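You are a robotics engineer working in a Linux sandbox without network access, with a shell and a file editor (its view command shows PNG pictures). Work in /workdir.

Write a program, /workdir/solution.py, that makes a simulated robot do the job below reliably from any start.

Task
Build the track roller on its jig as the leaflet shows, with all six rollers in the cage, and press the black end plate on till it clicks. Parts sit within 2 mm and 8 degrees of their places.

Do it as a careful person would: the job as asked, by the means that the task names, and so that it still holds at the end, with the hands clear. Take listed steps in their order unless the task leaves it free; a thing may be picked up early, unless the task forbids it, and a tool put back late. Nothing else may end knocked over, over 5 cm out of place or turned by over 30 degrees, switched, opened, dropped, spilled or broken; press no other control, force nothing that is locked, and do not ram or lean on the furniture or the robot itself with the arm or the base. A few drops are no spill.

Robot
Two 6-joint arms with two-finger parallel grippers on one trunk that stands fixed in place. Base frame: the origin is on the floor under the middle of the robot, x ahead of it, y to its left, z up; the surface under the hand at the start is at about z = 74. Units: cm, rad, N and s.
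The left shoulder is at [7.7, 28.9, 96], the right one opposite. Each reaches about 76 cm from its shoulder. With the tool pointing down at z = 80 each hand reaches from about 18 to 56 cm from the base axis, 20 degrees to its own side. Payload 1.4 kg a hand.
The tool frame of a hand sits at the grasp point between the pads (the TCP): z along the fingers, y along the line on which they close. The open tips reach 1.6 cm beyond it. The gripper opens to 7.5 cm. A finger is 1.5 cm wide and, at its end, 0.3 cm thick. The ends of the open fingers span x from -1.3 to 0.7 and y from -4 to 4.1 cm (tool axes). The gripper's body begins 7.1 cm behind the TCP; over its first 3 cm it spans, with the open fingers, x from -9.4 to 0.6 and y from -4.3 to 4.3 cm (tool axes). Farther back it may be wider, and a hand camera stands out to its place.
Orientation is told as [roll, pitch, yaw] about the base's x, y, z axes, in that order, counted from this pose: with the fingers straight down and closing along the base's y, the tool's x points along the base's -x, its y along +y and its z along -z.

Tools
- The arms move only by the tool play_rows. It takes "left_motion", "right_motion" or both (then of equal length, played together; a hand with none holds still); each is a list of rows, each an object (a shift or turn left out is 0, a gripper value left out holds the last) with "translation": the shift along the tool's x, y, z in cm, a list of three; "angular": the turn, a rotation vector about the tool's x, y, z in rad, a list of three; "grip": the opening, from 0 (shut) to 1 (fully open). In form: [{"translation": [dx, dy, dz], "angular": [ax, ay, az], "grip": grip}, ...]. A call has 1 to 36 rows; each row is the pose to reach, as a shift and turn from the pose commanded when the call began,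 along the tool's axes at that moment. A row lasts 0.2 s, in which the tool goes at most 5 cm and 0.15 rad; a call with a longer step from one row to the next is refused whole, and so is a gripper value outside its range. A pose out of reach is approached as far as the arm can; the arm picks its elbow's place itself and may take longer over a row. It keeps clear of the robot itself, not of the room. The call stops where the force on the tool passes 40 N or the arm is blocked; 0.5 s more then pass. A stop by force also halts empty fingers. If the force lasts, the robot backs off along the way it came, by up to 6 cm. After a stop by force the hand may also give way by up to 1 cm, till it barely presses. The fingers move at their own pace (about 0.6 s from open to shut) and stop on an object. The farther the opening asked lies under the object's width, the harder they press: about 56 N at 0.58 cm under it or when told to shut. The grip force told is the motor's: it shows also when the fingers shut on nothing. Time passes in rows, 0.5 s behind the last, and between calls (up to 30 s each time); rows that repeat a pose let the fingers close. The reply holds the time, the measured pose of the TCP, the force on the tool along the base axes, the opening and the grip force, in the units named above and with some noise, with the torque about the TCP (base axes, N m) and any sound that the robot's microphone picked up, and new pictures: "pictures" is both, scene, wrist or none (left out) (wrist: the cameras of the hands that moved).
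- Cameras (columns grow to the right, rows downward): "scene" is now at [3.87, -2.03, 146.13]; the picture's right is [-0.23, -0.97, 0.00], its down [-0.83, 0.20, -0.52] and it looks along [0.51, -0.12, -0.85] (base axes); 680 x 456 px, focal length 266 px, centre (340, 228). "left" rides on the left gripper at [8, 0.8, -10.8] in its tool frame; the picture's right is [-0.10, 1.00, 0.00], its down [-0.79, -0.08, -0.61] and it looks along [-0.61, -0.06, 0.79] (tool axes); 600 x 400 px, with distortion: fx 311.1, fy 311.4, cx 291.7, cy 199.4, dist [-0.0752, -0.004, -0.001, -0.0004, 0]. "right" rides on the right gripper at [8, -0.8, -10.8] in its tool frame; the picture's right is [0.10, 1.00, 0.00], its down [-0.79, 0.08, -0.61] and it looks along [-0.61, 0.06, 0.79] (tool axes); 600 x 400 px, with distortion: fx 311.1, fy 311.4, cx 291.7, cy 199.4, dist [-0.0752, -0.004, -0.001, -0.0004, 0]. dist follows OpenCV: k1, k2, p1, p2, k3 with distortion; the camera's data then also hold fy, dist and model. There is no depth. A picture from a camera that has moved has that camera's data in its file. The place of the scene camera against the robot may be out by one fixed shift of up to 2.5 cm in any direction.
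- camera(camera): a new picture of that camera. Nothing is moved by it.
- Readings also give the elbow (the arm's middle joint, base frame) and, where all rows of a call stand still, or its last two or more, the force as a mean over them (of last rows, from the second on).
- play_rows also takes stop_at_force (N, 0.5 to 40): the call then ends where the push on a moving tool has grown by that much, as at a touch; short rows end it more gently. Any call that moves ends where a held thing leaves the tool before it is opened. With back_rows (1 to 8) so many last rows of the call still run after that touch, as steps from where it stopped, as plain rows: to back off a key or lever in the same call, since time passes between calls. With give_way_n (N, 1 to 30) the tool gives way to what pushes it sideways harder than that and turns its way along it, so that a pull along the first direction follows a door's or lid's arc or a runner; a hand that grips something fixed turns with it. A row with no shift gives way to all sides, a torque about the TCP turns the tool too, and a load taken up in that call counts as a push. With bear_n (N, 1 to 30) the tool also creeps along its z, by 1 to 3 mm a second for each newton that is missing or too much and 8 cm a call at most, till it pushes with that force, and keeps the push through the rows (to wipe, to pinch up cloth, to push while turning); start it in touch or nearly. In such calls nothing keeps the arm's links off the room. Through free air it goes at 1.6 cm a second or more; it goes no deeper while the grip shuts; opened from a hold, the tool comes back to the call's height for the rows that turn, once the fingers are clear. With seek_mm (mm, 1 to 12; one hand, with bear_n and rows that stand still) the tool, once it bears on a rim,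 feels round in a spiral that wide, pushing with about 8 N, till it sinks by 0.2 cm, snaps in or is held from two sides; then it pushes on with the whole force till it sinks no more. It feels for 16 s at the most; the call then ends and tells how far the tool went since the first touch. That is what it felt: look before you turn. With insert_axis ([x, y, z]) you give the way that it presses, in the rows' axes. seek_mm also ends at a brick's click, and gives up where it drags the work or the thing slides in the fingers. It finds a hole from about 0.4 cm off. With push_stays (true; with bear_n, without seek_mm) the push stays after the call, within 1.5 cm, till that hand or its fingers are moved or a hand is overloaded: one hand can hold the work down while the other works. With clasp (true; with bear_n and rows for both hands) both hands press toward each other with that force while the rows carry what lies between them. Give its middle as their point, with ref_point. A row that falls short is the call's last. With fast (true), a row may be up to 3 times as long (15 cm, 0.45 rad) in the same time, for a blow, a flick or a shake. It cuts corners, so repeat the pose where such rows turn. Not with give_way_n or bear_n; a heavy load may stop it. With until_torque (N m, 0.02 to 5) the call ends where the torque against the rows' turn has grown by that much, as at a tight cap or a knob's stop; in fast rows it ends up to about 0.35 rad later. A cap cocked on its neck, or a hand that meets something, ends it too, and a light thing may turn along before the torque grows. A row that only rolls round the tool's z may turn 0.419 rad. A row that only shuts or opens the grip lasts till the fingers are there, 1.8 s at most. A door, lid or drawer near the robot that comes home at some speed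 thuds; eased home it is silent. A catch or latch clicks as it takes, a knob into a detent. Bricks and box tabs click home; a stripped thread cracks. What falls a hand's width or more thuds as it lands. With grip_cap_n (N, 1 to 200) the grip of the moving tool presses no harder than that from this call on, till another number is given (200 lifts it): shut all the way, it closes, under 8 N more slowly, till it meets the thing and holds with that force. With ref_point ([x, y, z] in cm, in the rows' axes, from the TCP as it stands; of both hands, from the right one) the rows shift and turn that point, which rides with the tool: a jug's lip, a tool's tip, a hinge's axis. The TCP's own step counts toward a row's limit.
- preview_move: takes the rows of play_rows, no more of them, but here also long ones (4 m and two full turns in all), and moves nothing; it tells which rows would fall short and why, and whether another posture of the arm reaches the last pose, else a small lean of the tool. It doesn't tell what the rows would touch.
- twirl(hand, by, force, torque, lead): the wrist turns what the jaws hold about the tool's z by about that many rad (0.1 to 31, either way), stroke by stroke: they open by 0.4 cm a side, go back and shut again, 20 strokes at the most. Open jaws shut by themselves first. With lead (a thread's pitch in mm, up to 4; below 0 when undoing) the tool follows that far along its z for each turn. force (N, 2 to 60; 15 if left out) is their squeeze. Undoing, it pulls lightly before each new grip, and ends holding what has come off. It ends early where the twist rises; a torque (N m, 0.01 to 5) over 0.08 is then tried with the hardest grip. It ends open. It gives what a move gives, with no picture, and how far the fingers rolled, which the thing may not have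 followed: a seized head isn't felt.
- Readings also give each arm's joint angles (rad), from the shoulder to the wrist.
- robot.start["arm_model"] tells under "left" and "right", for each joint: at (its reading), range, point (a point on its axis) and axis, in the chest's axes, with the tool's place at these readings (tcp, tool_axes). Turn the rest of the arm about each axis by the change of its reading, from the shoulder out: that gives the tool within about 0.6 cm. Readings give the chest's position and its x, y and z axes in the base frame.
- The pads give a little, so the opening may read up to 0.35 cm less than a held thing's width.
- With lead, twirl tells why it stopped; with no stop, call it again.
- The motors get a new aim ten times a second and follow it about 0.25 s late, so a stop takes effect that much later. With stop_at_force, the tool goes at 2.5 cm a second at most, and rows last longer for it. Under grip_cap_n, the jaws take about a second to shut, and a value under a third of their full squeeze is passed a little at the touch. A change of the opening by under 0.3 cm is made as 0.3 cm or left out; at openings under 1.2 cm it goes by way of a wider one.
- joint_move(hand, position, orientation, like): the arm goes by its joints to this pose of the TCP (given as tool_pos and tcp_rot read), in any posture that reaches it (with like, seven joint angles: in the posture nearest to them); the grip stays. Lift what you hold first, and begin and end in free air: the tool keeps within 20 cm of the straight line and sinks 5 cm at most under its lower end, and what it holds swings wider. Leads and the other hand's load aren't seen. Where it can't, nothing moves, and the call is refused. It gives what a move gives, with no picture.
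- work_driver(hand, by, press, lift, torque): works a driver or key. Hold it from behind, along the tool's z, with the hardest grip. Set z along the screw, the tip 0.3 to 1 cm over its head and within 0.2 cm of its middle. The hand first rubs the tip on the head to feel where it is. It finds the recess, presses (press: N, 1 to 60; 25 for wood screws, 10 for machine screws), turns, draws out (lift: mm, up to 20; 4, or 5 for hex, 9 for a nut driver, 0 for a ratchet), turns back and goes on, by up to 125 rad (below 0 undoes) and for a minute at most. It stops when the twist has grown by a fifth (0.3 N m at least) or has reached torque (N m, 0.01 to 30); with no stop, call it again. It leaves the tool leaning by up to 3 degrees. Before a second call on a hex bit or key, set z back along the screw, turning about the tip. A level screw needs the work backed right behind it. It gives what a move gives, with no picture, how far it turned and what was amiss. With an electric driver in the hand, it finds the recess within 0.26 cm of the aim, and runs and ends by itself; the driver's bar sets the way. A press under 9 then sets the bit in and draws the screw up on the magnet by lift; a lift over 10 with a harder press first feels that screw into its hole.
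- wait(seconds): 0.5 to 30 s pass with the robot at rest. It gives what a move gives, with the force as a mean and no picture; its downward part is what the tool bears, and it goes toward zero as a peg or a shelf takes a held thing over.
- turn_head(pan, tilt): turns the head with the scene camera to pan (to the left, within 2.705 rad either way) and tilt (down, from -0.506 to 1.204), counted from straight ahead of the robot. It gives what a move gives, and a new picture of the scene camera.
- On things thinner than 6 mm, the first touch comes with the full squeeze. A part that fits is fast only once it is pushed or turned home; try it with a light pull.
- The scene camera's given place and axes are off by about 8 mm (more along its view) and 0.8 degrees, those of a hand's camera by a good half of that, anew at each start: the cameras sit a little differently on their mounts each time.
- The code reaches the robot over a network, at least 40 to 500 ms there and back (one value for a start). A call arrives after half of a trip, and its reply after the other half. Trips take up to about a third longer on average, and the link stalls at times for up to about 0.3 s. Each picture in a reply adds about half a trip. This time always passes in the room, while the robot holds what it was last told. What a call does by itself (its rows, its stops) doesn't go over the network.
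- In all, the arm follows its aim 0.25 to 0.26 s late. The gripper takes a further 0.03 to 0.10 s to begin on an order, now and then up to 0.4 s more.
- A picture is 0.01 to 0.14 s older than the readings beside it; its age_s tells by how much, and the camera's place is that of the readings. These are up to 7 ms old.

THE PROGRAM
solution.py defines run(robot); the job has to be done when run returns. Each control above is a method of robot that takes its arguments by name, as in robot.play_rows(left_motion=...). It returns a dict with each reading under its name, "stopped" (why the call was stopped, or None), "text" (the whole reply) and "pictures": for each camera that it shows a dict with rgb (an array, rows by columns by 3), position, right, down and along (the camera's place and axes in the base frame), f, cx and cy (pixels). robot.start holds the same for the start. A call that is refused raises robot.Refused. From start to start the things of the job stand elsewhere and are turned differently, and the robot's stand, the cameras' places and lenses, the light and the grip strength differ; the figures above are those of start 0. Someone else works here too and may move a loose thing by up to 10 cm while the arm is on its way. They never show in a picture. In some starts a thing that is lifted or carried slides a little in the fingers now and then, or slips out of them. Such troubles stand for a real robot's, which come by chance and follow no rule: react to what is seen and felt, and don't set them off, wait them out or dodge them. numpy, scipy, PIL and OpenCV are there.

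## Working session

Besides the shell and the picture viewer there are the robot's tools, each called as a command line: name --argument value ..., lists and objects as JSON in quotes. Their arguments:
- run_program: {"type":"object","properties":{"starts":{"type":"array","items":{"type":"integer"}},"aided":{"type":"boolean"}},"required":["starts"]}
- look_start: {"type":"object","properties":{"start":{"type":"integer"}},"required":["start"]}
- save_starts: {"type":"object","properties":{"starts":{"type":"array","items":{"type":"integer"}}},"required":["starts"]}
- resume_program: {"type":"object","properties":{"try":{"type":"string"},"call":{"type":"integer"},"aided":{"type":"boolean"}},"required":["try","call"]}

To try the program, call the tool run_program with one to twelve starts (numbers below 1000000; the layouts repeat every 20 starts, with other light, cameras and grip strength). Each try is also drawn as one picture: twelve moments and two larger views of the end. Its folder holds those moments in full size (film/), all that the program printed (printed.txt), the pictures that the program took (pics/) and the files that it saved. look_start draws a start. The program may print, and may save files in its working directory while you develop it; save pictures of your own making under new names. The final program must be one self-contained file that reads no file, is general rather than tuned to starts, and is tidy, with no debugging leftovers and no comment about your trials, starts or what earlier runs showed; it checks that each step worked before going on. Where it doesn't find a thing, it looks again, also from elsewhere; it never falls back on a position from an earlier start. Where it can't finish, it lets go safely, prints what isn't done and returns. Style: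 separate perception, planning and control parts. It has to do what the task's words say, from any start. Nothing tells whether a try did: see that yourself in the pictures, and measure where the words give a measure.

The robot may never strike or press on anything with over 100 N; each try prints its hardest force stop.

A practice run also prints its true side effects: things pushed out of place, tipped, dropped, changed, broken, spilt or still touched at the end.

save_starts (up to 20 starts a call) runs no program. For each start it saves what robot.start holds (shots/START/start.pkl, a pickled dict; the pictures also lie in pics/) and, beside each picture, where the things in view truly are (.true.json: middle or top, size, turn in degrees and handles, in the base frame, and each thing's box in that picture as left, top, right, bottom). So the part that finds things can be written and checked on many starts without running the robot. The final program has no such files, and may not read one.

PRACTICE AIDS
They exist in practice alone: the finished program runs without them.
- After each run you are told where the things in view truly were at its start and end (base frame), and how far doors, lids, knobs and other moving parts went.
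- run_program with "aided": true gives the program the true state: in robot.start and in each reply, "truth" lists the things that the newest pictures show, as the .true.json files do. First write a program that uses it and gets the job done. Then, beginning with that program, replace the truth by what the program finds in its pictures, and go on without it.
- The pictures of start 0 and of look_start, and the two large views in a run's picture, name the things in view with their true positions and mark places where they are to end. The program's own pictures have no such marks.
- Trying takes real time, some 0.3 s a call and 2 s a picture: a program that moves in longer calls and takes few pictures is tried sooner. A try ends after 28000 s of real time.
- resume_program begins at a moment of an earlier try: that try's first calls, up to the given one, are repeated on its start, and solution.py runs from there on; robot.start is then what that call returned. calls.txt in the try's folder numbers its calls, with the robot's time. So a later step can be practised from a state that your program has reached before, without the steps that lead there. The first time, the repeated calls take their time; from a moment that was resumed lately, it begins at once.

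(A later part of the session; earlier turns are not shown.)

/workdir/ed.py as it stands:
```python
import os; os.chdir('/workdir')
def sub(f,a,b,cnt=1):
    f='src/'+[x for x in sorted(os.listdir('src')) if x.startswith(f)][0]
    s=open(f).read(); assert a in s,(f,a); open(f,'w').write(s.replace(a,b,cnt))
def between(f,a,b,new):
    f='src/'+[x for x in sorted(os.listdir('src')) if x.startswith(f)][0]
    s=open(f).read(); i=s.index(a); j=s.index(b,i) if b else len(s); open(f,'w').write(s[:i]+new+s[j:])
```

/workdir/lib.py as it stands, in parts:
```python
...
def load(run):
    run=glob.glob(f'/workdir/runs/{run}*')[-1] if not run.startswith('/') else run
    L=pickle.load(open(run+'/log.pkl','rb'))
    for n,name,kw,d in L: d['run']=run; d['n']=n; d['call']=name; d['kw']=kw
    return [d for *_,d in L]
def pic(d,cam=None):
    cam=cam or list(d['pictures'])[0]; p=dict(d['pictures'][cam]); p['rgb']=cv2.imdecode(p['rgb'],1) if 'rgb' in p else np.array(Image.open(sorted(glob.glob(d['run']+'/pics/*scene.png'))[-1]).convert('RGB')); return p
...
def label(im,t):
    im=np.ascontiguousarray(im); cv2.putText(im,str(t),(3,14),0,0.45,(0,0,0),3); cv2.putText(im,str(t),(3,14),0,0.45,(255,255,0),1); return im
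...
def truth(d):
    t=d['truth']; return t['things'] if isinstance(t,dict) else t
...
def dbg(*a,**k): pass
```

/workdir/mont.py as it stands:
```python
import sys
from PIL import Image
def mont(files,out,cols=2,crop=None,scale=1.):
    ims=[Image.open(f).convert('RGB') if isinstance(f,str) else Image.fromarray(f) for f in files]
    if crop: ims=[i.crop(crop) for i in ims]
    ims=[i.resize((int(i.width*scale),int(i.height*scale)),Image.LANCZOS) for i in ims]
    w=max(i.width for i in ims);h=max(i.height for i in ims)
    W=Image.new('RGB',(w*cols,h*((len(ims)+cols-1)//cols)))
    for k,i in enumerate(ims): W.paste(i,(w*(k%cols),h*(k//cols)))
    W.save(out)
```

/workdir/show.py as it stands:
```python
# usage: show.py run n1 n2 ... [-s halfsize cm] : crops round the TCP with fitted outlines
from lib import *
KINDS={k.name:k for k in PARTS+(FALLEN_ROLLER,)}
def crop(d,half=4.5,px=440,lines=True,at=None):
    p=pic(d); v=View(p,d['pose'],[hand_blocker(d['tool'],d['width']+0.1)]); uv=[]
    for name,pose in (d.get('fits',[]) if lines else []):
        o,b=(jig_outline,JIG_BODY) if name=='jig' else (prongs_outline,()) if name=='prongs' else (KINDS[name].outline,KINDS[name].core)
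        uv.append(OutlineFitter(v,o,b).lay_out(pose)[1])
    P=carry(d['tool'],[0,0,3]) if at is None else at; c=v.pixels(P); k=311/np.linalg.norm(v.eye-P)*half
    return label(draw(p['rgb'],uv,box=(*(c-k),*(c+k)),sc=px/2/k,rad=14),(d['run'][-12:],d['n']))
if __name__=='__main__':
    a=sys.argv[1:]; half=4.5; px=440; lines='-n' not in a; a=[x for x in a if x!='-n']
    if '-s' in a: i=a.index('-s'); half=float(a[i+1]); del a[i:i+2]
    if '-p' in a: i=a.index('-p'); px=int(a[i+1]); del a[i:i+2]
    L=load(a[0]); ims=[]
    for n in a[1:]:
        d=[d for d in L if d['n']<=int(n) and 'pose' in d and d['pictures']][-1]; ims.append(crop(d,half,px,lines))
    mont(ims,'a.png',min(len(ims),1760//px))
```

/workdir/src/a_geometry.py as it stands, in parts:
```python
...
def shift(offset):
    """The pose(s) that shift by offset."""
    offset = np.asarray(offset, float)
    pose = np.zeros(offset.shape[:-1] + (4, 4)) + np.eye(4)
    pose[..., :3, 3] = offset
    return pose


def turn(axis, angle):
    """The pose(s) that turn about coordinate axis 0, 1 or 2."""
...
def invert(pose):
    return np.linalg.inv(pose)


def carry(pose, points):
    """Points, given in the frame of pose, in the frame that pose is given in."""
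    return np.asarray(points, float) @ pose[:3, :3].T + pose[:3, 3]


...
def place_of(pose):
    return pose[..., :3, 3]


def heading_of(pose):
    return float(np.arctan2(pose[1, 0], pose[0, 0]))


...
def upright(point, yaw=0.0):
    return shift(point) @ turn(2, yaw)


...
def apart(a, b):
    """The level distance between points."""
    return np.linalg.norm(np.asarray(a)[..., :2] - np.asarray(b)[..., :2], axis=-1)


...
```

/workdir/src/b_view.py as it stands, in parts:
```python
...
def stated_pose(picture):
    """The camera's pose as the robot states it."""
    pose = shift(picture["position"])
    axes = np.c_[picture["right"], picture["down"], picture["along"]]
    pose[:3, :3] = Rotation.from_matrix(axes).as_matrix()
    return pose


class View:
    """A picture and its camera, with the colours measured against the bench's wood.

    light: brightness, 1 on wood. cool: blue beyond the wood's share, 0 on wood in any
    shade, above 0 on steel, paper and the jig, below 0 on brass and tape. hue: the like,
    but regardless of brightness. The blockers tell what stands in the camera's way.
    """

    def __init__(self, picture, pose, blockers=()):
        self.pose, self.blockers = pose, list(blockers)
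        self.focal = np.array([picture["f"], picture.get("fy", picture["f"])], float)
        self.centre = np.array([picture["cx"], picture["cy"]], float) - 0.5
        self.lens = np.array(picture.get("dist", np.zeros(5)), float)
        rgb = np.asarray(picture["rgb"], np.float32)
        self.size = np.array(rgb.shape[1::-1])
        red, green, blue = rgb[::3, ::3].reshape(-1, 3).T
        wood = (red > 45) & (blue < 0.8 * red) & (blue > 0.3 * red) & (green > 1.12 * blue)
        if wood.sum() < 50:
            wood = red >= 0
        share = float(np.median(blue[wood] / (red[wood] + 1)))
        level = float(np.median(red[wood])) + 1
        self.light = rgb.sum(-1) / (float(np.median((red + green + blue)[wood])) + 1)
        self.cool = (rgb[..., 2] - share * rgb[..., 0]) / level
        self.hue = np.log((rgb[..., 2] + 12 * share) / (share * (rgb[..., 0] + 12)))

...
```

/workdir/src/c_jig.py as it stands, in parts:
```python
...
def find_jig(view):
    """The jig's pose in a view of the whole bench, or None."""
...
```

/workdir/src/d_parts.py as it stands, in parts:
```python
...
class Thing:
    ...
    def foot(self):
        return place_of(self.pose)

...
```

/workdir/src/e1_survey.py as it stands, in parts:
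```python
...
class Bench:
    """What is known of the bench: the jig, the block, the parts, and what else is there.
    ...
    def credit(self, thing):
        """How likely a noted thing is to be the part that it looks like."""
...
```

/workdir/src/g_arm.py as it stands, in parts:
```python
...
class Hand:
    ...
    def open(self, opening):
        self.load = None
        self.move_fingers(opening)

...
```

```bash
cd /workdir && cat > e5.py <<'E'
from ed import *
between('b_','''        wood = (red > 45) &''','''        share = float''','''        wood = wood_among(red, blue)
''')
sub('b_','class View:','''def wood_among(red, blue):
    """Which pixels show wood: the warmest colour, but for tape and brass, that is common."""
    warmth = np.log((red + 1) / (blue + 1))
    lit = (red > 45) & (warmth < 1.0)
    if lit.sum() < 50:
        return red >= 0
    warmest = np.percentile(warmth[lit], 95)
    return lit & (np.abs(warmth - warmest + 0.07) < 0.13)


class View:''')
E
python e5.py; cat > t26.py <<'E'
from lib import *
def old(rgb):
    red,green,blue=rgb[::3,::3].reshape(-1,3).T.astype(float); w=(red>45)&(blue<0.8*red)&(blue>0.3*red)&(green>1.12*blue); n=wood_among(red,blue)
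    return np.median(blue[n]/(red[n]+1))-np.median(blue[w]/(red[w]+1)),np.median(red[n])/np.median(red[w])
H=[];W=[]
for r in sorted(glob.glob('runs/02[23]_*')+glob.glob('runs/01[89]_*')):
    L=load('/workdir/'+r); H.append(old(pic(L[3],'scene')['rgb']))
    W+=[old(pic(d)['rgb']) for d in L[4::2] if d['pictures'] and d['call']!='turn_head']
print(np.array(H).T.round(2)); print(np.percentile(W,[0,1,10,50,90,99,100],axis=0).T)
L=load('023_start104'); p=pic(L[3],'scene'); v=View(p,stated_pose(p)); j=find_jig(v); print(place_of(j)); B=Bench(v,upright(np.r_[place_of(j)[:2],74],heading_of(j)))
print([(x.kind.name,x.foot[:2].round(0),round(B.credit(x),2)) for x in B.loose if B.credit(x)>0.35])
E
python t26.py; grep -E 'TAKE|recog|shut' runs/023_start109/dbg.txt | head -7 | cut -c1-140;  python show.py 023_start109 74 80 84 -s 5 -p 400
```

```text
[[-0.    0.   -0.01  0.   -0.   -0.01  0.   -0.    0.    0.   -0.    0.    0.    0.   -0.2  -0.    0.   -0.    0.    0.    0.  ]
 [ 1.01  1.    1.07  1.01  1.01  1.05  1.01  1.01  1.    1.01  1.01  1.    1.01  1.01  1.13  1.01  1.01  1.    1.    1.01  1.  ]]
[[-0.193 -0.029 -0.007  0.     0.001  0.003  0.004]
 [ 0.884  0.922  0.987  1.005  1.016  1.047  1.213]]
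[36.406 -6.229 73.704]
[('inner race', array([ 46., -28.]), np.float64(0.94)), ('cage', array([44.,  5.]), np.float64(1.0)), ('cage', array([ 66., -29.]), np.float64(0.56)), ('tyre', array([36.,  4.]), np.float64(0.93)), ('roller', array([27.,  1.]), np.float64(0.97)), ('roller', array([ 34., -27.]), np.float64(0.97)), ('roller', array([ 43., -40.]), np.float64(0.46)), ('roller', array([ 48., -21.]), np.float64(0.9)), ('roller', array([53.,  0.]), np.float64(0.87)), ('roller', array([26., 29.]), np.float64(0.43)), ('roller', array([ 54., -17.]), np.float64(0.84)), ('roller', array([ 39., -37.]), np.float64(0.41)), ('roller', array([ 43., -36.]), np.float64(0.4)), ('end plate', array([ 47., -13.]), np.float64(1.0))]
70 recognise roller [37.4 0.7 74.8] 1.00 [[0.58 [0.6 0.8 -0.8]]]
70 TAKE roller [37.9 1.7 74.8] left 1.30 [320.0 8.0] [330.0 8.0]
84   shut 0.00 [-0.4 1.0 -0.6]
90 recognise roller [43.4 4.1 74.0] 1.00 [[0.98 [0.1 0.1 0.0]]]
90 TAKE roller [43.5 4.2 74.0] left 1.60 [270.0 15.0] [330.0 15.0]
100   shut 1.06 [0.4 -0.3 -0.2]
112 recognise roller [38.9 0.3 75.1] 1.00 [[0.70 [-1.0 1.3 -1.1]]]
```

View /workdir/a.png

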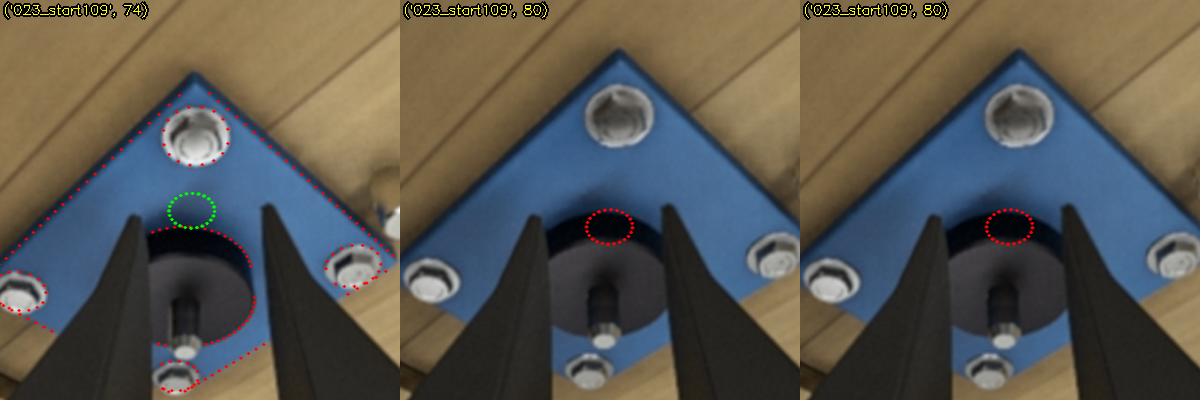

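```bash
cd /workdir && cat > t27.py <<'E'
# all close looks at suspected rollers, with true labels -> rl.pkl
from lib import *
import re
out=[]
for r in sorted(glob.glob('runs/02[123]_*')+glob.glob('runs/01[89]_*')):
    L=load('/workdir/'+r)
    if len(L)<20: continue
    p=pic(L[3],'scene'); v=View(p,stated_pose(p)); s=find_jig(v); s=s@turn(2,np.pi*(s[0,0]<0)); jig=upright(np.r_[place_of(s)[:2],74],heading_of(s))
    blk=[t for d in L[:80] if 'truth' in d for t in truth(d) if t['name']=='roller block'][0]
    J=upright(np.r_[blk['centre'][:2],74],np.radians(blk['yaw']+90))@shift([1.5,13.5,0])
    if r.endswith('103'): J=upright([33.8,-1.5,74])
    to=jig@invert(J)
    for l in open(r+'/dbg.txt'):
        m=re.match(r'(\d+) recognise (fallen )?roller \[([-\d. ]+)\] ([\d.]+)',l)
        if not m: continue
        d=L[int(m[1])]; foot=np.array(m[3].split(),float)
        ts=[(carry(to,t['centre']),t['tilt']) for t in truth(d) if t['name']=='bearing roller']
        ts=[t for t in ts if apart(t[0],foot)<2.2]
        lab='none' if not ts else 'lying' if ts[0][1]>45 else 'up'
        out.append(dict(run=r[5:8]+r[-3:],n=d['n'],lab=lab,foot=foot,true=ts and ts[0][0],jig=jig,d={k:d[k] for k in('pictures','pose','tool','width','run','n')}))
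pickle.dump(out,open('rl.pkl','wb'))
import collections; print(collections.Counter(o['lab'] for o in out))
from show import crop
ims=[]; seen=[]
for o in out:
    if o['lab']!='up' and not any(q['run']==o['run'] and apart(q['foot'],o['foot'])<(6 if o['run']=='021112' else 1.5) for q in seen):
        seen.append(o); im=crop(o['d'],3.5,200,at=o['foot']+2*Z); im[:20]=0; ims.append(label(im,o['run']+' %d '%o['n']+o['lab']))
mont(ims,'a.png',8)
E
python t27.py
```

```text
Counter({'up': 124, 'none': 54, 'lying': 20})
```

View /workdir/a.png

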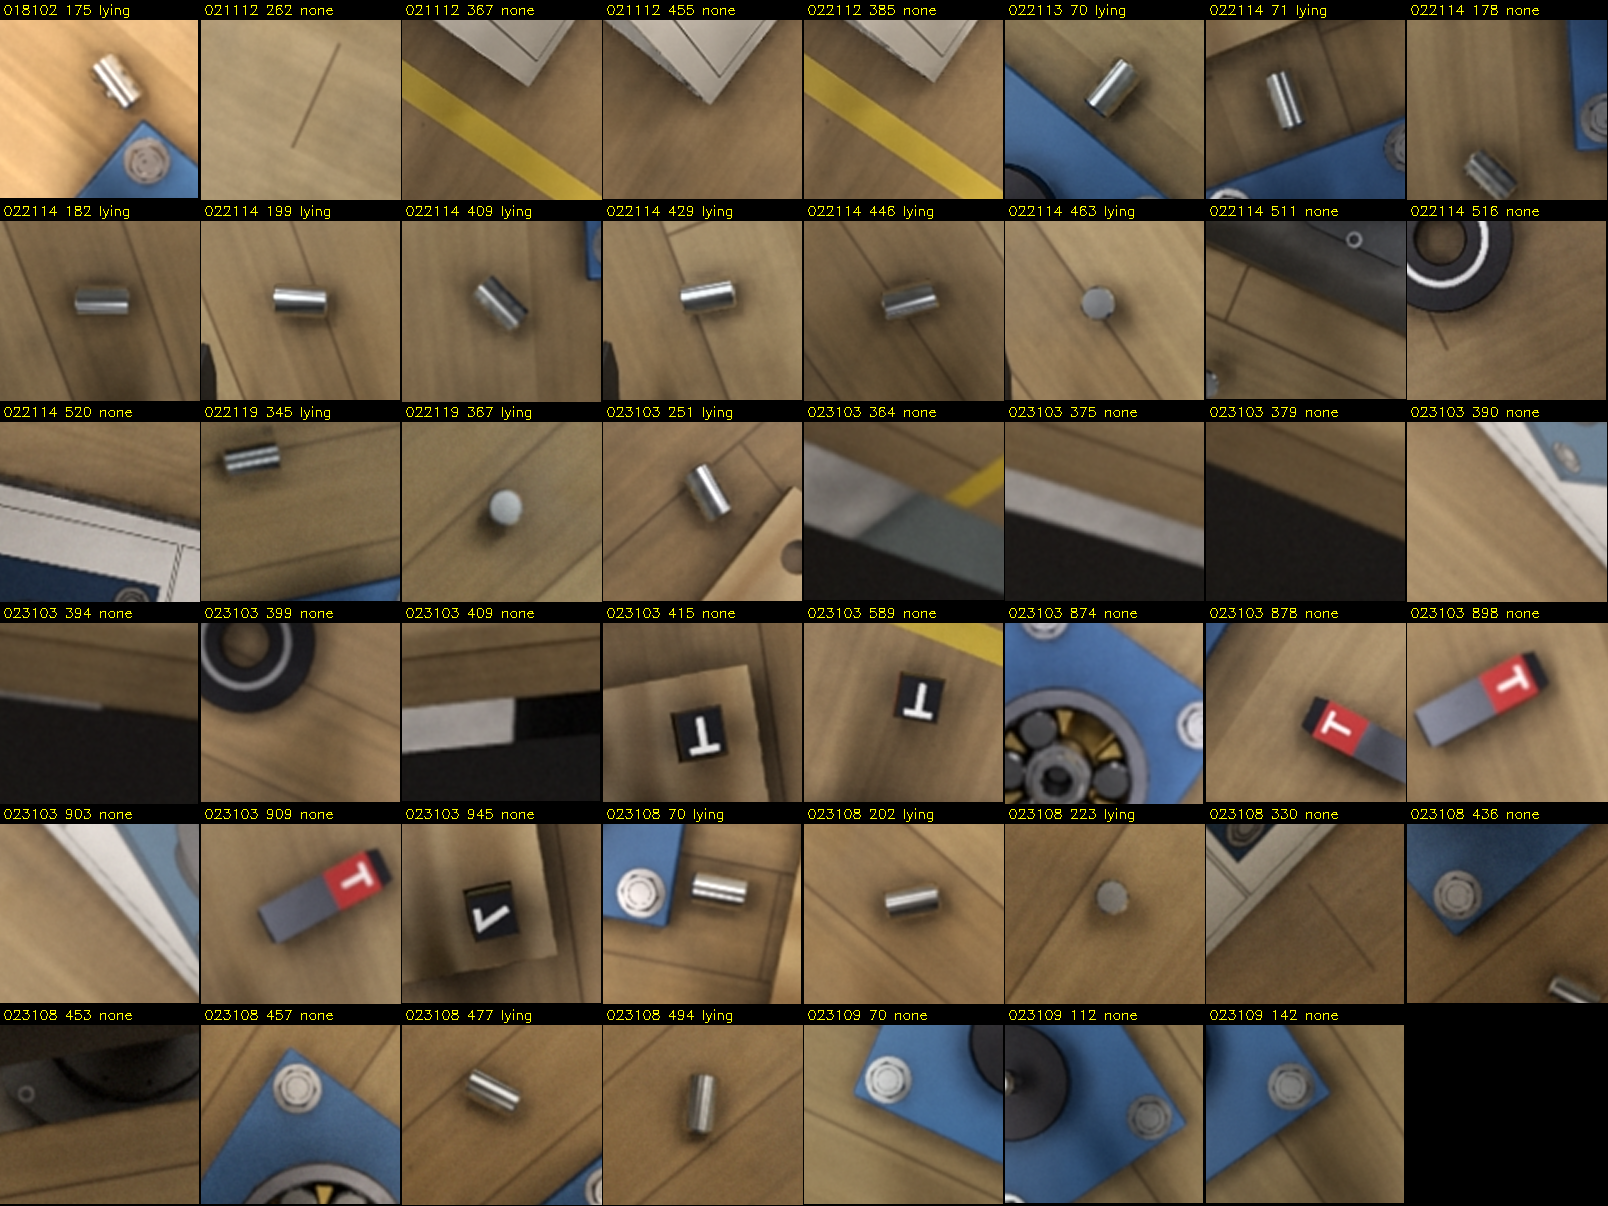

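```bash
cd /workdir && python - <<'E'
from lib import *
L=load('023_start115'); last=None
for d in L[150:490]:
    if 'truth' not in d: continue
    s=sorted((round(t['centre'][2],1),round(t['tilt']),round(t['centre'][0]-43.8,1),round(t['centre'][1]-8.5,1)) for t in truth(d) if t['name']=='bearing roller' and apart(t['centre'],[43.8,8.5])<3 and (t['centre'][2]>77.85 or t['tilt']>2) and t['centre'][2]<79.5)
    if s and s!=last: print(d['n'],s)
    last=s
E
awk '$1>170 && $1<440' runs/023_start115/dbg.txt | grep -E 'TAKE|  in |felt|work' | cut -c1-120 | tail -42
```

```text
206 [(79.3, 1, 0.0, -1.7)]
207 [(78.8, 1, 0.0, -1.7)]
240 [(79.0, 0, 1.5, 0.9)]
241 [(78.9, 0, 1.5, 0.8)]
272 [(79.3, 1, -1.5, -0.7)]
273 [(78.9, 1, -1.4, -0.8)]
303 [(79.3, 1, -0.2, 1.6)]
304 [(79.0, 24, 0.1, 1.7)]
305 [(78.7, 48, 0.3, 1.6)]
333 [(78.7, 48, 0.3, 1.6), (79.2, 1, -1.5, 0.9)]
334 [(78.7, 48, 0.3, 1.6)]
382 [(78.7, 47, 0.3, 1.6)]
390 [(78.7, 47, 0.3, 1.6), (79.3, 0, 1.5, -0.8)]
391 [(78.7, 47, 0.3, 1.6), (78.8, 0, 1.4, -0.8)]
392 [(78.7, 47, 0.3, 1.6)]
424 [(78.7, 55, 0.3, 1.6)]
425 [(78.7, 54, 0.3, 1.7)]
441 [(78.7, 57, 0.3, 1.7)]
451 [(78.7, 56, 0.3, 1.7)]
468 [(78.7, 58, 0.3, 1.7)]
469 [(78.7, 56, 0.3, 1.6)]
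477 [(78.7, 58, 0.3, 1.6)]
478 [(78.7, 57, 0.3, 1.6)]
484 [(78.7, 59, 0.3, 1.6)]
485 [(78.7, 57, 0.3, 1.6)]
280 work roller 0.00 0.77 1.00 [-0.6 0.8 0.1 -0.8 -0.6 -0.0]
280 work roller 1.26 0.71 1.00 [0.1 0.6 13.4 -0.7 0.1 -0.0]
280 work roller 2.10 0.65 1.00 [-0.2 0.5 20.9 -0.5 -0.2 0.0]
284 TAKE roller [33.9 -10.3 74.0] left 2.40 [200.0 0.0] [80.0 0.0]
302   in 0.35 [-0.6 0.5 3.8] [-0.80 0.40 3.60]
303   in 0.00 [-1.5 2.0 1.4] [0.00 1.30 9.00]
309 work roller 0.00 0.46 1.00 [0.5 1.6 0.0 -1.6 0.5 -0.0]
309 work roller 1.26 0.39 1.00 [-0.6 -0.3 12.6 0.3 -0.7 0.0]
309 work roller 2.10 0.38 1.00 [-1.5 0.4 20.1 -0.4 -1.5 0.0]
314 TAKE roller [56.6 4.2 74.0] left 6.40 [330.0 29.0] [330.0 29.0]
332   in 0.35 [1.4 -1.0 4.9] [-0.70 -0.10 2.70]
333   in 0.00 [3.1 -1.7 2.3] [-0.30 -0.10 1.00]
339 work roller 0.00 0.79 1.00 [-0.9 0.1 -0.3 -0.1 -0.9 -0.0]
339 work roller 1.26 0.54 1.00 [-0.4 0.8 13.1 -0.8 -0.5 -0.0]
339 work roller 2.10 0.54 1.00 [-0.7 1.1 20.7 -1.1 -0.7 -0.0]
344 TAKE roller [57.5 -2.1 74.0] right 1.90 [30.0 36.0] [60.0 36.0]
365 TAKE roller [31.1 5.1 74.0] left 2.80 [310.0 8.0] [330.0 8.0]
390   in 0.35 [-0.4 -0.0 0.2] [0.30 0.00 0.00]
391   in 0.00 [-0.6 0.2 -1.0] [-0.80 -0.10 1.00]
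397 work roller 0.00 0.85 1.00 [-0.1 0.1 0.1 -0.3 -0.2 0.0]
397 work roller 1.26 0.73 1.00 [-1.2 -0.3 10.7 0.2 -1.0 0.0]
397 work roller 2.10 0.65 1.00 [-0.9 -0.2 20.6 0.3 -0.9 -0.0]
401 work roller 0.00 0.73 1.00 [-0.1 -0.0 -0.1 0.0 -0.1 -0.0]
401 work roller 1.26 0.71 1.00 [-0.8 -0.7 11.7 0.7 -0.8 -0.0]
401 work roller 2.10 0.58 1.00 [0.2 -0.6 21.0 0.6 0.2 0.0]
401 work roller 0.00 0.66 1.00 [-0.3 0.1 0.0 0.0 -0.4 -0.0]
401 work roller 1.26 0.67 1.00 [-1.8 0.1 11.2 -0.1 -1.8 -0.0]
401 work roller 2.10 0.47 1.00 [-1.2 -0.9 20.2 0.9 -1.2 0.0]
401 work roller 0.00 0.90 1.00 [0.3 0.2 -0.2 -0.2 0.4 0.0]
401 work roller 1.26 0.66 1.00 [0.8 0.3 13.0 -0.3 0.7 0.0]
401 work roller 2.10 0.52 1.00 [0.6 0.2 20.3 -0.2 0.7 0.0]
401 work roller 0.00 0.38 1.00 [-0.1 0.4 -0.1 -0.3 -0.0 0.0]
401 work roller 1.26 0.42 1.00 [0.1 -1.1 13.5 1.0 0.1 -0.0]
401 work roller 2.10 0.39 1.00 [-1.5 -0.0 20.4 0.0 -1.6 -0.0]
401 work roller 0.00 0.90 1.00 [-0.2 0.1 0.4 -0.1 -0.3 0.0]
401 work roller 1.26 0.79 1.00 [-1.0 0.6 10.6 -0.5 -0.9 -0.0]
401 work roller 2.10 0.48 1.00 [0.0 0.4 20.8 -0.4 0.0 -0.0]
401 work roller 0.00 0.90 1.00 [-0.1 -0.1 0.4 0.1 -0.2 0.0]
401 work roller 1.26 0.56 1.00 [0.0 0.2 12.9 -0.1 0.0 0.0]
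401 work roller 2.10 0.54 1.00 [-0.5 -0.2 20.2 0.2 -0.5 -0.0]
405 TAKE end plate [55.7 12.0 74.0] left 2.00 [340.0 22.0] [330.0 22.0]
424   in 0.00 [1.4 -0.7 8.0] [-1.80 0.30 5.80]
```

```bash
cd /workdir && ls && wc -l src/*.py dev.py && cat mk.sh && cat src/h_job.py
```

```text
H.pkl
S.pkl
S17.pkl
a.png
b.png
bak
base.py
c.png
cal.pkl
dev.py
e1.py
e2.py
e3.py
e4.py
e5.py
ed.py
ev.py
lay.py
lib.py
mk.sh
mont.py
old
pics
replay.py
rl.pkl
runs
shots
show.py
solution.py
src
start0
t1.py
t10.py
t11.py
t12.py
t13.py
t14.py
t15.py
t16.py
t17.py
t18.py
t19.py
t2.py
t20.py
t21.py
t22.py
t23.py
t24.py
t25.py
t26.py
t27.py
t3.py
t4.py
t5.py
t6.py
t7.py
t8.py
t9.py
vis.py
x1.py
x2.py
x3.py
   192 src/a_geometry.py
   289 src/b_view.py
   193 src/c_jig.py
   127 src/d_parts.py
   290 src/e1_survey.py
   128 src/e2_close.py
   291 src/f_plan.py
   196 src/g_arm.py
   530 src/h_job.py
    32 dev.py
  2268 total
cd /workdir; cat src/*.py dev.py > solution.py; python -c "import solution" && mkdir -p bak && tar czf bak/src_$(date +%d%H%M%S).tgz src

class Mover:
    """Gets the hands about. One works at a time, while the other is parked."""

    def __init__(self, hands, bench):
        self.hands, self.bench, self.hand = hands, bench, None
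        self.planner = Planner(bench, {side: hand.model for side, hand in hands.items()})

    @property
    def side(self):
        return self.hand and self.hand.side

    def use(self, side):
        if side != self.side:
            self.park()
            self.hand = self.hands[side]
        return self.hand

    def park(self):
        if self.hand:
            self.go(self.hand.rest)
            self.hand = None

    def go(self, angles):
        hand = self.hand
        hand.follow(self.planner.route(hand.side, hand.arm.goal, angles, hand.arm.width, hand.load))

    def approach(self, tool, opening=None):
        """Travels to a pose and comes down into it, with the fingers set to opening if given."""
        self.go(self.hand.above(self.hand.angles(tool)))
        if opening:
            self.hand.open(opening)
        self.hand.enter(tool)

    def look(self):
        """A view from where the hand is. If it shows the jig, the arm's model learns from it."""
        hand = self.hand
        picture = hand.picture()
        fit = sight_jig(hand.view(picture), self.bench, bodies([hand.carried] if hand.load else []))
        if fit and fit.seen > 0.45 and fit.support > 0.7:
            hand.model.learn(picture[1], self.bench.jig, fit)
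        return hand.view(picture)

    def look_at(self, point, without=None, avoid=()):
        """A steep, close view of a point, not from the places in avoid; None if out of reach."""
        side, tool = self.planner.viewpoint(point, self.side, without, avoid)
        if side is None:
            return None
        self.use(side)
        self.approach(tool, FULL_OPENING)
        return self.look()

# ======================================================================================
# Control: looking for things
# ======================================================================================


class Stuck(Exception):
    """The job can't go on."""


class Head:
    """The head camera. Its first sight of the jig sets the room's frame."""

    AIMS = ((0.0, 1.1), (0.3, 1.0), (-0.3, 1.0), (0.0, 0.9))

    def __init__(self, robot):
        self.robot, self.error = robot, np.eye(4)

    def view(self, pan, tilt):
        picture = self.robot.turn_head(pan=pan, tilt=tilt)["pictures"]["scene"]
        return View(picture, self.error @ stated_pose(picture))

    def first_look(self):
        """The bench, as the first view that has the jig in it shows it."""
        for aim in self.AIMS:
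            view = self.view(*aim)
            seen = find_jig(view)
            if seen is not None:
                seen = seen @ turn(2, np.pi * (seen[0, 0] < 0))
                jig = upright(np.r_[place_of(seen)[:2], TABLE], heading_of(seen))
                self.error = jig @ invert(seen)
                view.pose = self.error @ view.pose
                return Bench(view, jig)
        raise Stuck("the jig is not to be seen")


class Scout:
    """Finds the parts on the bench, and checks those on the jig."""

    def __init__(self, head, mover):
        self.head, self.mover, self.bench = head, mover, mover.bench
        self.rng = np.random.default_rng(0)

    def tour(self, side, count):
        """Pictures of the jig from all round."""
        hand, pictures = self.mover.use(side), []
        hand.open(FULL_OPENING)
        for tool in self.mover.planner.tour(side, count, self.rng):
            self.mover.approach(tool)
            pictures.append(hand.picture())
        return pictures

    def calibrate(self, side):
        """Learns where a hand truly is from a tour round the jig. Gives the tour's views."""
        hand, jig, pictures = self.mover.hands[side], self.bench.jig, []
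        for _ in range(3):
            pictures += self.tour(side, 10)
            mount = find_fingers([picture for picture, _, _ in pictures], hand.model.bare_mount)
            if mount is not None:
                break
        else:
            raise Stuck(f"the {side} camera doesn't show its fingers")
        hand.model.bare_mount = mount
        for picture in pictures:
            fit = sight_jig_roughly(hand.view(picture), jig, anywhere=not hand.model.sights)
            if fit:
                hand.model.learn(picture[1], jig, fit)
        dbg('calibrated', side, len(hand.model.sights), np.std([step_between(jig, hand.model.camera(q) @ s) for q, s, w in hand.model.sights], 0) * [10, 10, 10, 57, 57, 57]) #dbg
        if len(hand.model.sights) < 5:
            raise Stuck(f"the {side} camera doesn't show the jig")
        return [hand.view(picture) for picture in pictures]

    def examine(self, thing):
        """Looks at a suspected part from close by. Gives the part, or None if it isn't there."""
        bench = self.bench
        view = self.mover.look_at(thing.foot + thing.kind.height * Z, thing, bench.vain_looks(thing))
        found = view and recognise(view, bench, thing, 2.0)
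        bench.loose.remove(thing)
        if found:
            bench.confirm(found)
        elif view:
            bench.refuted.append((thing, view.eye))
        if view:
            bench.review(view, thing.foot)
        return found

    def survey_from_head(self, aims):
        self.mover.park()
        for aim in aims:
            self.bench.survey(TopView([self.head.view(*aim)], (44, 0), 48))

    def searches(self):
        """Searches ever more thoroughly. Yields how good a suspect is then worth a look."""
        yield 0.5
        self.survey_from_head(Head.AIMS[:1])
        yield 0.35
        for point in self.mover.planner.sweep():
            view = self.mover.look_at(point)
            if view:
                self.bench.survey(TopView([view], point, 18))
                yield 0.4
        for side, hand in self.mover.hands.items():
            self.bench.survey_jig([hand.view(picture) for picture in self.tour(side, 8)])
            yield 0.35
        self.survey_from_head(Head.AIMS[1:3])
        yield from (0.25, 0.15, 0.08)

    def find(self, kind):
        """A loose part of the kind, seen from close by."""
        for least in self.searches():
            for _ in range(4):
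                things = self.bench.likeliest(kind)
                found = things and self.bench.credit(things[0]) > least and self.examine(things[0])
                if found:
                    return found
        raise Stuck(f"no {kind.name} is to be found")

    def inspections(self):
        """Steep views of the work from different sides, tied to the jig."""
        bench, eyes = self.bench, []
        for _ in range(3):
            view = self.mover.look_at(bench.axis + 5.0 * Z, avoid=eyes)
            jig = view and sight_jig(view, bench)
            if view:
                eyes.append(view.eye)
            if jig:
                view.pose = bench.jig @ invert(jig.pose) @ view.pose
                yield view

    def inspect(self, kind, seats):
        """The part that is on the jig at or over one of the seats, or None. That a roller
        stands proud has to show in two views."""
        amiss = []
        for view in self.inspections():
            found = sight_work(view, self.bench, kind, seats)
            if found and is_seated(found, seats):
                return found
            amiss += [found] if found else []
        twice = [thing for thing in amiss if sum(apart(thing.foot, other.foot) < 0.4 for other in amiss) > 1]
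        return next(iter(twice if kind is ROLLER else amiss), None)

    def recount(self):
        """Looks at all rollers again, and strikes out those not seen to be seated."""
        doubtful = [thing for thing in self.bench.built if thing.kind is ROLLER]
        for view in self.inspections():
            for roller in list(doubtful):
                found = sight_work(view, self.bench, ROLLER, [roller.pose])
                if found and is_seated(found, [roller.pose]):
                    doubtful.remove(roller)
            if not doubtful:
                break
        self.bench.built = [thing for thing in self.bench.built if thing not in doubtful]

# ======================================================================================
# Control: handling parts
# ======================================================================================


class Handler:
    """Takes parts, puts them down, fits them on the jig and presses them home."""

    def __init__(self, mover):
        self.mover, self.bench, self.move = mover, mover.bench, None

    @property
    def hand(self):
        return self.mover.hand

    def aim_at(self, thing, tilt):
        """Brings the open fingers over a part, by sight. Gives the pose for gripping it."""
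        hand, kind = self.hand, thing.kind
        above = shift((kind.height - kind.grip_height + 0.9) * Z)
        grasp = grasp_pose(kind, thing.foot, heading_of(thing.pose), tilt)
        self.mover.approach(above @ grasp, kind.opening)
        for attempt in range(4):
            view = hand.view() if attempt else self.mover.look()
            pose = relocate(view, self.bench, thing)
            if pose is None:
                raise Mishap(f"the {kind.name} is no longer there")
            thing.pose = pose if attempt else triangulate(view, pose, thing.pose)
            grasp = grasp_pose(kind, thing.foot, heading_of(thing.pose), tilt)
            dbg('  off', 10 * (place_of(hand.tool) - place_of(above @ grasp))) #dbg
            if apart(place_of(hand.tool), place_of(grasp)) < 0.1 + 0.03 * attempt:
                break
            hand.settle(above @ grasp, 0.07)
        return grasp

    def take(self, thing, move):
        """Grips a part, notes how it sits in the fingers, and lifts it."""
        hand, kind, (yaw, tilt) = self.mover.use(move.side), thing.kind, move.take
        dbg('TAKE', kind.name, thing.foot, move.side, round(move.cost, 1), np.degrees(move.take), np.degrees(move.put)) #dbg
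        self.move, thing.pose = move, upright(thing.foot, yaw)
        grasp = self.aim_at(thing, tilt)
        hand.stroke(grasp)
        hand.move_fingers(0)
        dbg('  shut', hand.arm.width, 10 * (place_of(hand.tool) - place_of(grasp))) #dbg
        if not -0.45 < hand.arm.width - kind.grip_width < 0.25:
            hand.open(kind.opening)
            self.bench.failures.append(thing.foot)
            raise Mishap(f"the fingers missed the {kind.name}")
        hand.load = Thing(kind, invert(hand.tool) @ thing.pose)
        hand.load.pose[1, 3] = 0
        if kind is not FALLEN_ROLLER:
            self.note_load(hand.view(), False)
        self.bench.loose.remove(thing)
        hand.rise(kind.height + 0.5)

    def note_load(self, view, loose):
        """Notes how the view shows the held part to sit in the fingers."""
        hand = self.hand
        fit = sight_load(view, hand.load.kind, hand.carried.pose, loose)
        if shows_part(fit, hand.load.kind):
            hand.load.pose = invert(hand.tool) @ fit.pose

    def set_down(self, move):
        """Puts the held part on the table, standing it up if the move is meant to."""
        hand, (yaw, tilt) = self.hand, move.put
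        kind, spot = hand.load.kind, place_of(move.goal)
        if tilt == move.take[1]:
            tool = upright(spot, yaw) @ invert(hand.load.pose)
        else:
            kind, tool = ROLLER, righted_pose(move.take[1], spot, yaw, tilt)
        self.mover.approach(shift(1.0 * Z) @ tool)
        hand.stroke(shift(-0.15 * Z) @ tool, 0.2)
        dbg('  down', spot, 10 * (place_of(hand.tool) - place_of(tool))) #dbg
        hand.view() #dbg
        hand.open(kind.opening)
        self.bench.confirm(Thing(kind, upright(spot, yaw), sure=True))
        hand.rise(kind.height + 1.0)

    def align(self, goal, loose):
        """Brings the held part just above the work, by sight. Gives the tool's pose with
        the part at the goal."""
        hand, bench, kind = self.hand, self.bench, self.hand.load.kind
        above = (TABLE + kind.entry + 0.55 - goal[2, 3]) * Z
        self.mover.approach(shift(above + (0.9 if kind is ROLLER else 0.3) * Z) @ goal @ invert(hand.load.pose))
        for attempt in range(6):
            view = hand.view() if attempt or not loose else self.mover.look()
            self.note_load(view, loose and not attempt)
            jig = sight_jig(view, bench, bodies([hand.carried]))
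            frame = jig.pose if jig else bench.jig
            wanted = frame @ invert(bench.jig) @ goal
            if kind is ROLLER:
                tyre = sight_tyre(view, frame, bodies([hand.carried, bench.built[0]]))
                wanted = shift((0.4 if jig else 1.0) * tyre) @ wanted
            tool = wanted @ invert(hand.load.pose)
            off = place_of(invert(wanted) @ hand.carried.pose)
            dbg('  off', 10 * off) #dbg
            if attempt and np.hypot(*off[:2]) < 0.04 + 0.015 * attempt:
                break
            hand.settle(shift(frame[:3, :3] @ above) @ tool)
        return tool

    def lower(self, tool):
        """Lowers the held part into the work, a little at a time. Tells whether it went in."""
        hand, kind = self.hand, self.hand.load.kind
        depth = kind.entry - kind.seat - kind.fall
        for height in np.r_[np.arange(depth - 0.7, 0.3, -1.1), 0]:
            hand.stroke(shift(height * Z) @ tool)
            short = place_of(hand.tool) - place_of(tool) - height * Z
            dbg('  in', height, 10 * short, hand.arm.reply[hand.side + '_contact_force']) #dbg
            if short[2] > (0.5 if height or kind is ROLLER else 0.65) or np.hypot(*short[:2]) > 0.45:
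                return False
        return True

    def feel_height(self):
        """Tells by sight how far a roller that was held up is above the rim. If it rests on
        the rim, that shows how far along the line of sight it sits in the fingers."""
        hand = self.hand
        view = hand.view()
        self.note_load(view, False)
        jig = sight_jig(view, self.bench, bodies([hand.carried]))
        if jig is None:
            return 0.0
        pose = hand.carried.pose
        foot = place_of(invert(jig.pose) @ pose)
        gap = foot[2] - (ROLLER.entry - 0.04)
        dbg('  felt', 10 * gap, foot) #dbg
        if -0.2 < gap < 0.6:
            sight = carry(pose, ROLLER.height * Z) - view.eye
            hand.load.pose = invert(hand.tool) @ shift(-gap * sight / sight[2]) @ pose
        return gap if np.hypot(*foot[:2]) < TYRE.radius else 0.0

    def insert(self, move):
        """Fits the held part on the jig and lets go of it."""
        hand, kind = self.hand, self.hand.load.kind
        for attempt, offset in enumerate(((0, 0), (0, 0), (0.1, 0), (-0.1, 0), (0, 0.12), (0, -0.12))):
            goal = upright(place_of(move.goal), move.put[0]) @ shift([*offset, 0])
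            if self.lower(self.align(goal, not attempt)) or kind is ROLLER and self.feel_height() < -0.7:
                hand.open(release_opening(kind))
                hand.rise(3.0)
                return
            hand.rise(TABLE + kind.entry + 1.5 - (hand.aim @ hand.load.pose)[2, 3])
        raise Mishap(f"the {kind.name} doesn't go in")

    def press(self, force):
        """Presses the end plate down with the fingertips."""
        side, tool = self.mover.planner.pressing(self.mover.side)
        if side is None:
            raise Stuck("the end plate can't be reached from above")
        hand, above = self.mover.use(side), shift(1.3 * Z)
        self.mover.approach(above @ tool, PRESS_OPENING)
        self.mover.look()
        hand.settle(above @ tool, 0.1)
        hand.stroke(tool)
        dbg('  touch', 10 * (place_of(hand.tool) - place_of(tool)), hand.arm.reply[hand.side + '_contact_force']) #dbg
        hand.arm.press(force, 2.0)

    def free_hand(self):
        """After a mishap: lifts the hand clear. Tells whether it had a part to put down."""
        hand = self.hand
        if hand is None:
            return False
        if hand.load and not hand.holds:
            fallen = self.bench.ground(hand.carried.foot)
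            self.bench.loose.append(Thing(hand.load.part, upright(fallen)))
            hand.load = None
        hand.rise(2.5)
        if hand.load is None:
            return False
        move = self.mover.planner.unloading(hand.side, hand.carried, self.move.take[1])
        if move.side is None:
            raise Stuck(f"there is no room for the {hand.load.kind.name}")
        self.set_down(move)
        return True

# ======================================================================================
# The job
# ======================================================================================


class Job:
    """The leaflet's steps, each checked, and tried again if it went wrong."""

    def __init__(self, robot):
        hands = {side: Hand(robot, side) for side in ("right", "left")}
        for hand in hands.values():
            hand.follow(hand.arm.rows_between(hand.arm.goal, hand.rest, 2.5))
        head = Head(robot)
        self.bench = head.first_look()
        self.mover = Mover(hands, self.bench)
        self.planner = self.mover.planner
        self.scout, self.handler = Scout(head, self.mover), Handler(self.mover)
        self.unchecked = False

    def persist(self, step, *arguments):
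        """Repeats a step until it tells that it is done."""
        trouble = None
        for _ in range(12):
            try:
                if trouble and self.handler.free_hand():
                    self.unchecked = False
                trouble = None
                if step(*arguments):
                    return
            except Mishap as mishap:
                trouble = mishap
                if self.mover.hand:
                    self.planner.failures[self.mover.side].append(self.mover.hand.errand)
                dbg('MISHAP', mishap) #dbg
        raise Stuck(trouble or "a step keeps on failing")

    def calibrate(self):
        views = [view for side in self.mover.hands for view in self.scout.calibrate(side)[::2]]
        self.bench.survey_jig(views)
        return True

    def put_aside(self, thing, hemmed_in=()):
        """Moves a part to where it is easier to take, and stands it up if it has fallen. If
        it can't be taken, sees to its nearest neighbour instead."""
        move = self.planner.righting(thing) if thing.kind is FALLEN_ROLLER else Move(np.inf)
        if move.cost > Planner.TOO_COSTLY:
            move = self.planner.relay(thing, self.mover.side)
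        if move.side:
            self.handler.take(thing, move)
            self.handler.set_down(move)
            return
        hemmed_in += (thing,)
        neighbours = [other for other in self.bench.obstacles() if other not in hemmed_in
                      and apart(other.foot, thing.foot) < thing.kind.radius + other.kind.radius + 5]
        if not neighbours:
            self.bench.failures.append(hemmed_in[0].foot)
            raise Mishap(f"the {hemmed_in[0].kind.name} is out of reach")
        found = self.scout.examine(min(neighbours, key=lambda other: apart(other.foot, thing.foot)))
        if found:
            self.put_aside(found, hemmed_in)

    def clear_jig(self):
        """Moves away a roller that is in the way of the work. Done when there is none."""
        for thing in self.bench.loose:
            if thing.part is ROLLER and apart(thing.foot, self.bench.axis) < 7.5:
                found = self.scout.examine(thing)
                if found:
                    self.put_aside(found)
                return False
        return True

    def mount(self, kind):
        """Brings a part a step nearer to its seat. Done when it is seen to sit there."""
        thing = None
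        if self.unchecked:
            seats = self.bench.seats(kind)
            thing = self.scout.inspect(kind, seats)
            self.unchecked = False
            if thing and is_seated(thing, seats):
                self.bench.build_in(thing)
                return True
            if thing:
                self.bench.confirm(thing)
        thing = thing or self.scout.find(kind)
        move = self.planner.mounting(thing, self.mover.side)
        if move.cost > Planner.TOO_COSTLY:
            self.put_aside(thing)
        else:
            self.handler.take(thing, move)
            self.unchecked = True
            self.handler.insert(move)
        return False

    def fill_cage(self):
        """Done when a last look shows a roller in every pocket."""
        while self.bench.missing(ROLLER):
            self.persist(self.mount, ROLLER)
        self.scout.recount()
        self.unchecked = self.bench.missing(ROLLER) > 0
        return not self.unchecked

    def press_home(self):
        """Done when the end plate has clicked and is seen in its seat."""
        for force in (28, 32, 35):
            self.handler.press(force)
            if self.clicks() > self.clicks_before:
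                seats = self.bench.seats(END_PLATE)
                plate = self.scout.inspect(END_PLATE, seats)
                if plate and is_seated(plate, seats):
                    return True
                raise Stuck("the end plate isn't in its seat")
        raise Stuck("the end plate doesn't click")

    def clicks(self):
        return sum(hand.arm.clicks for hand in self.mover.hands.values())

    def build(self):
        self.persist(self.calibrate)
        self.persist(self.clear_jig)
        for kind in (RACE, CAGE, TYRE):
            self.persist(self.mount, kind)
        self.persist(self.fill_cage)
        self.clicks_before = self.clicks()
        self.persist(self.mount, END_PLATE)
        self.persist(self.press_home)

    def withdraw(self):
        """Puts down what is held and takes the hands away from the work."""
        self.handler.free_hand()
        self.mover.park()
        return True

    def undone(self):
        missing = [f"{self.bench.missing(kind)} x {kind.name}" for kind in PARTS if self.bench.missing(kind)]
        return f"not fitted: {', '.join(missing)}" if missing else "the end plate is not pressed home"


def run(robot):
    try:
        job = Job(robot)
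    except (Stuck, Mishap) as trouble:
        print(f"Nothing is done: {trouble}.")
        return
    try:
        job.build()
        print("The track roller is built.")
    except Stuck as trouble:
        print(f"Not done: {trouble}; {job.undone()}.")
    try:
        job.persist(job.withdraw)
    except Stuck as trouble:
        print(f"The hands are not clear: {trouble}.")
```

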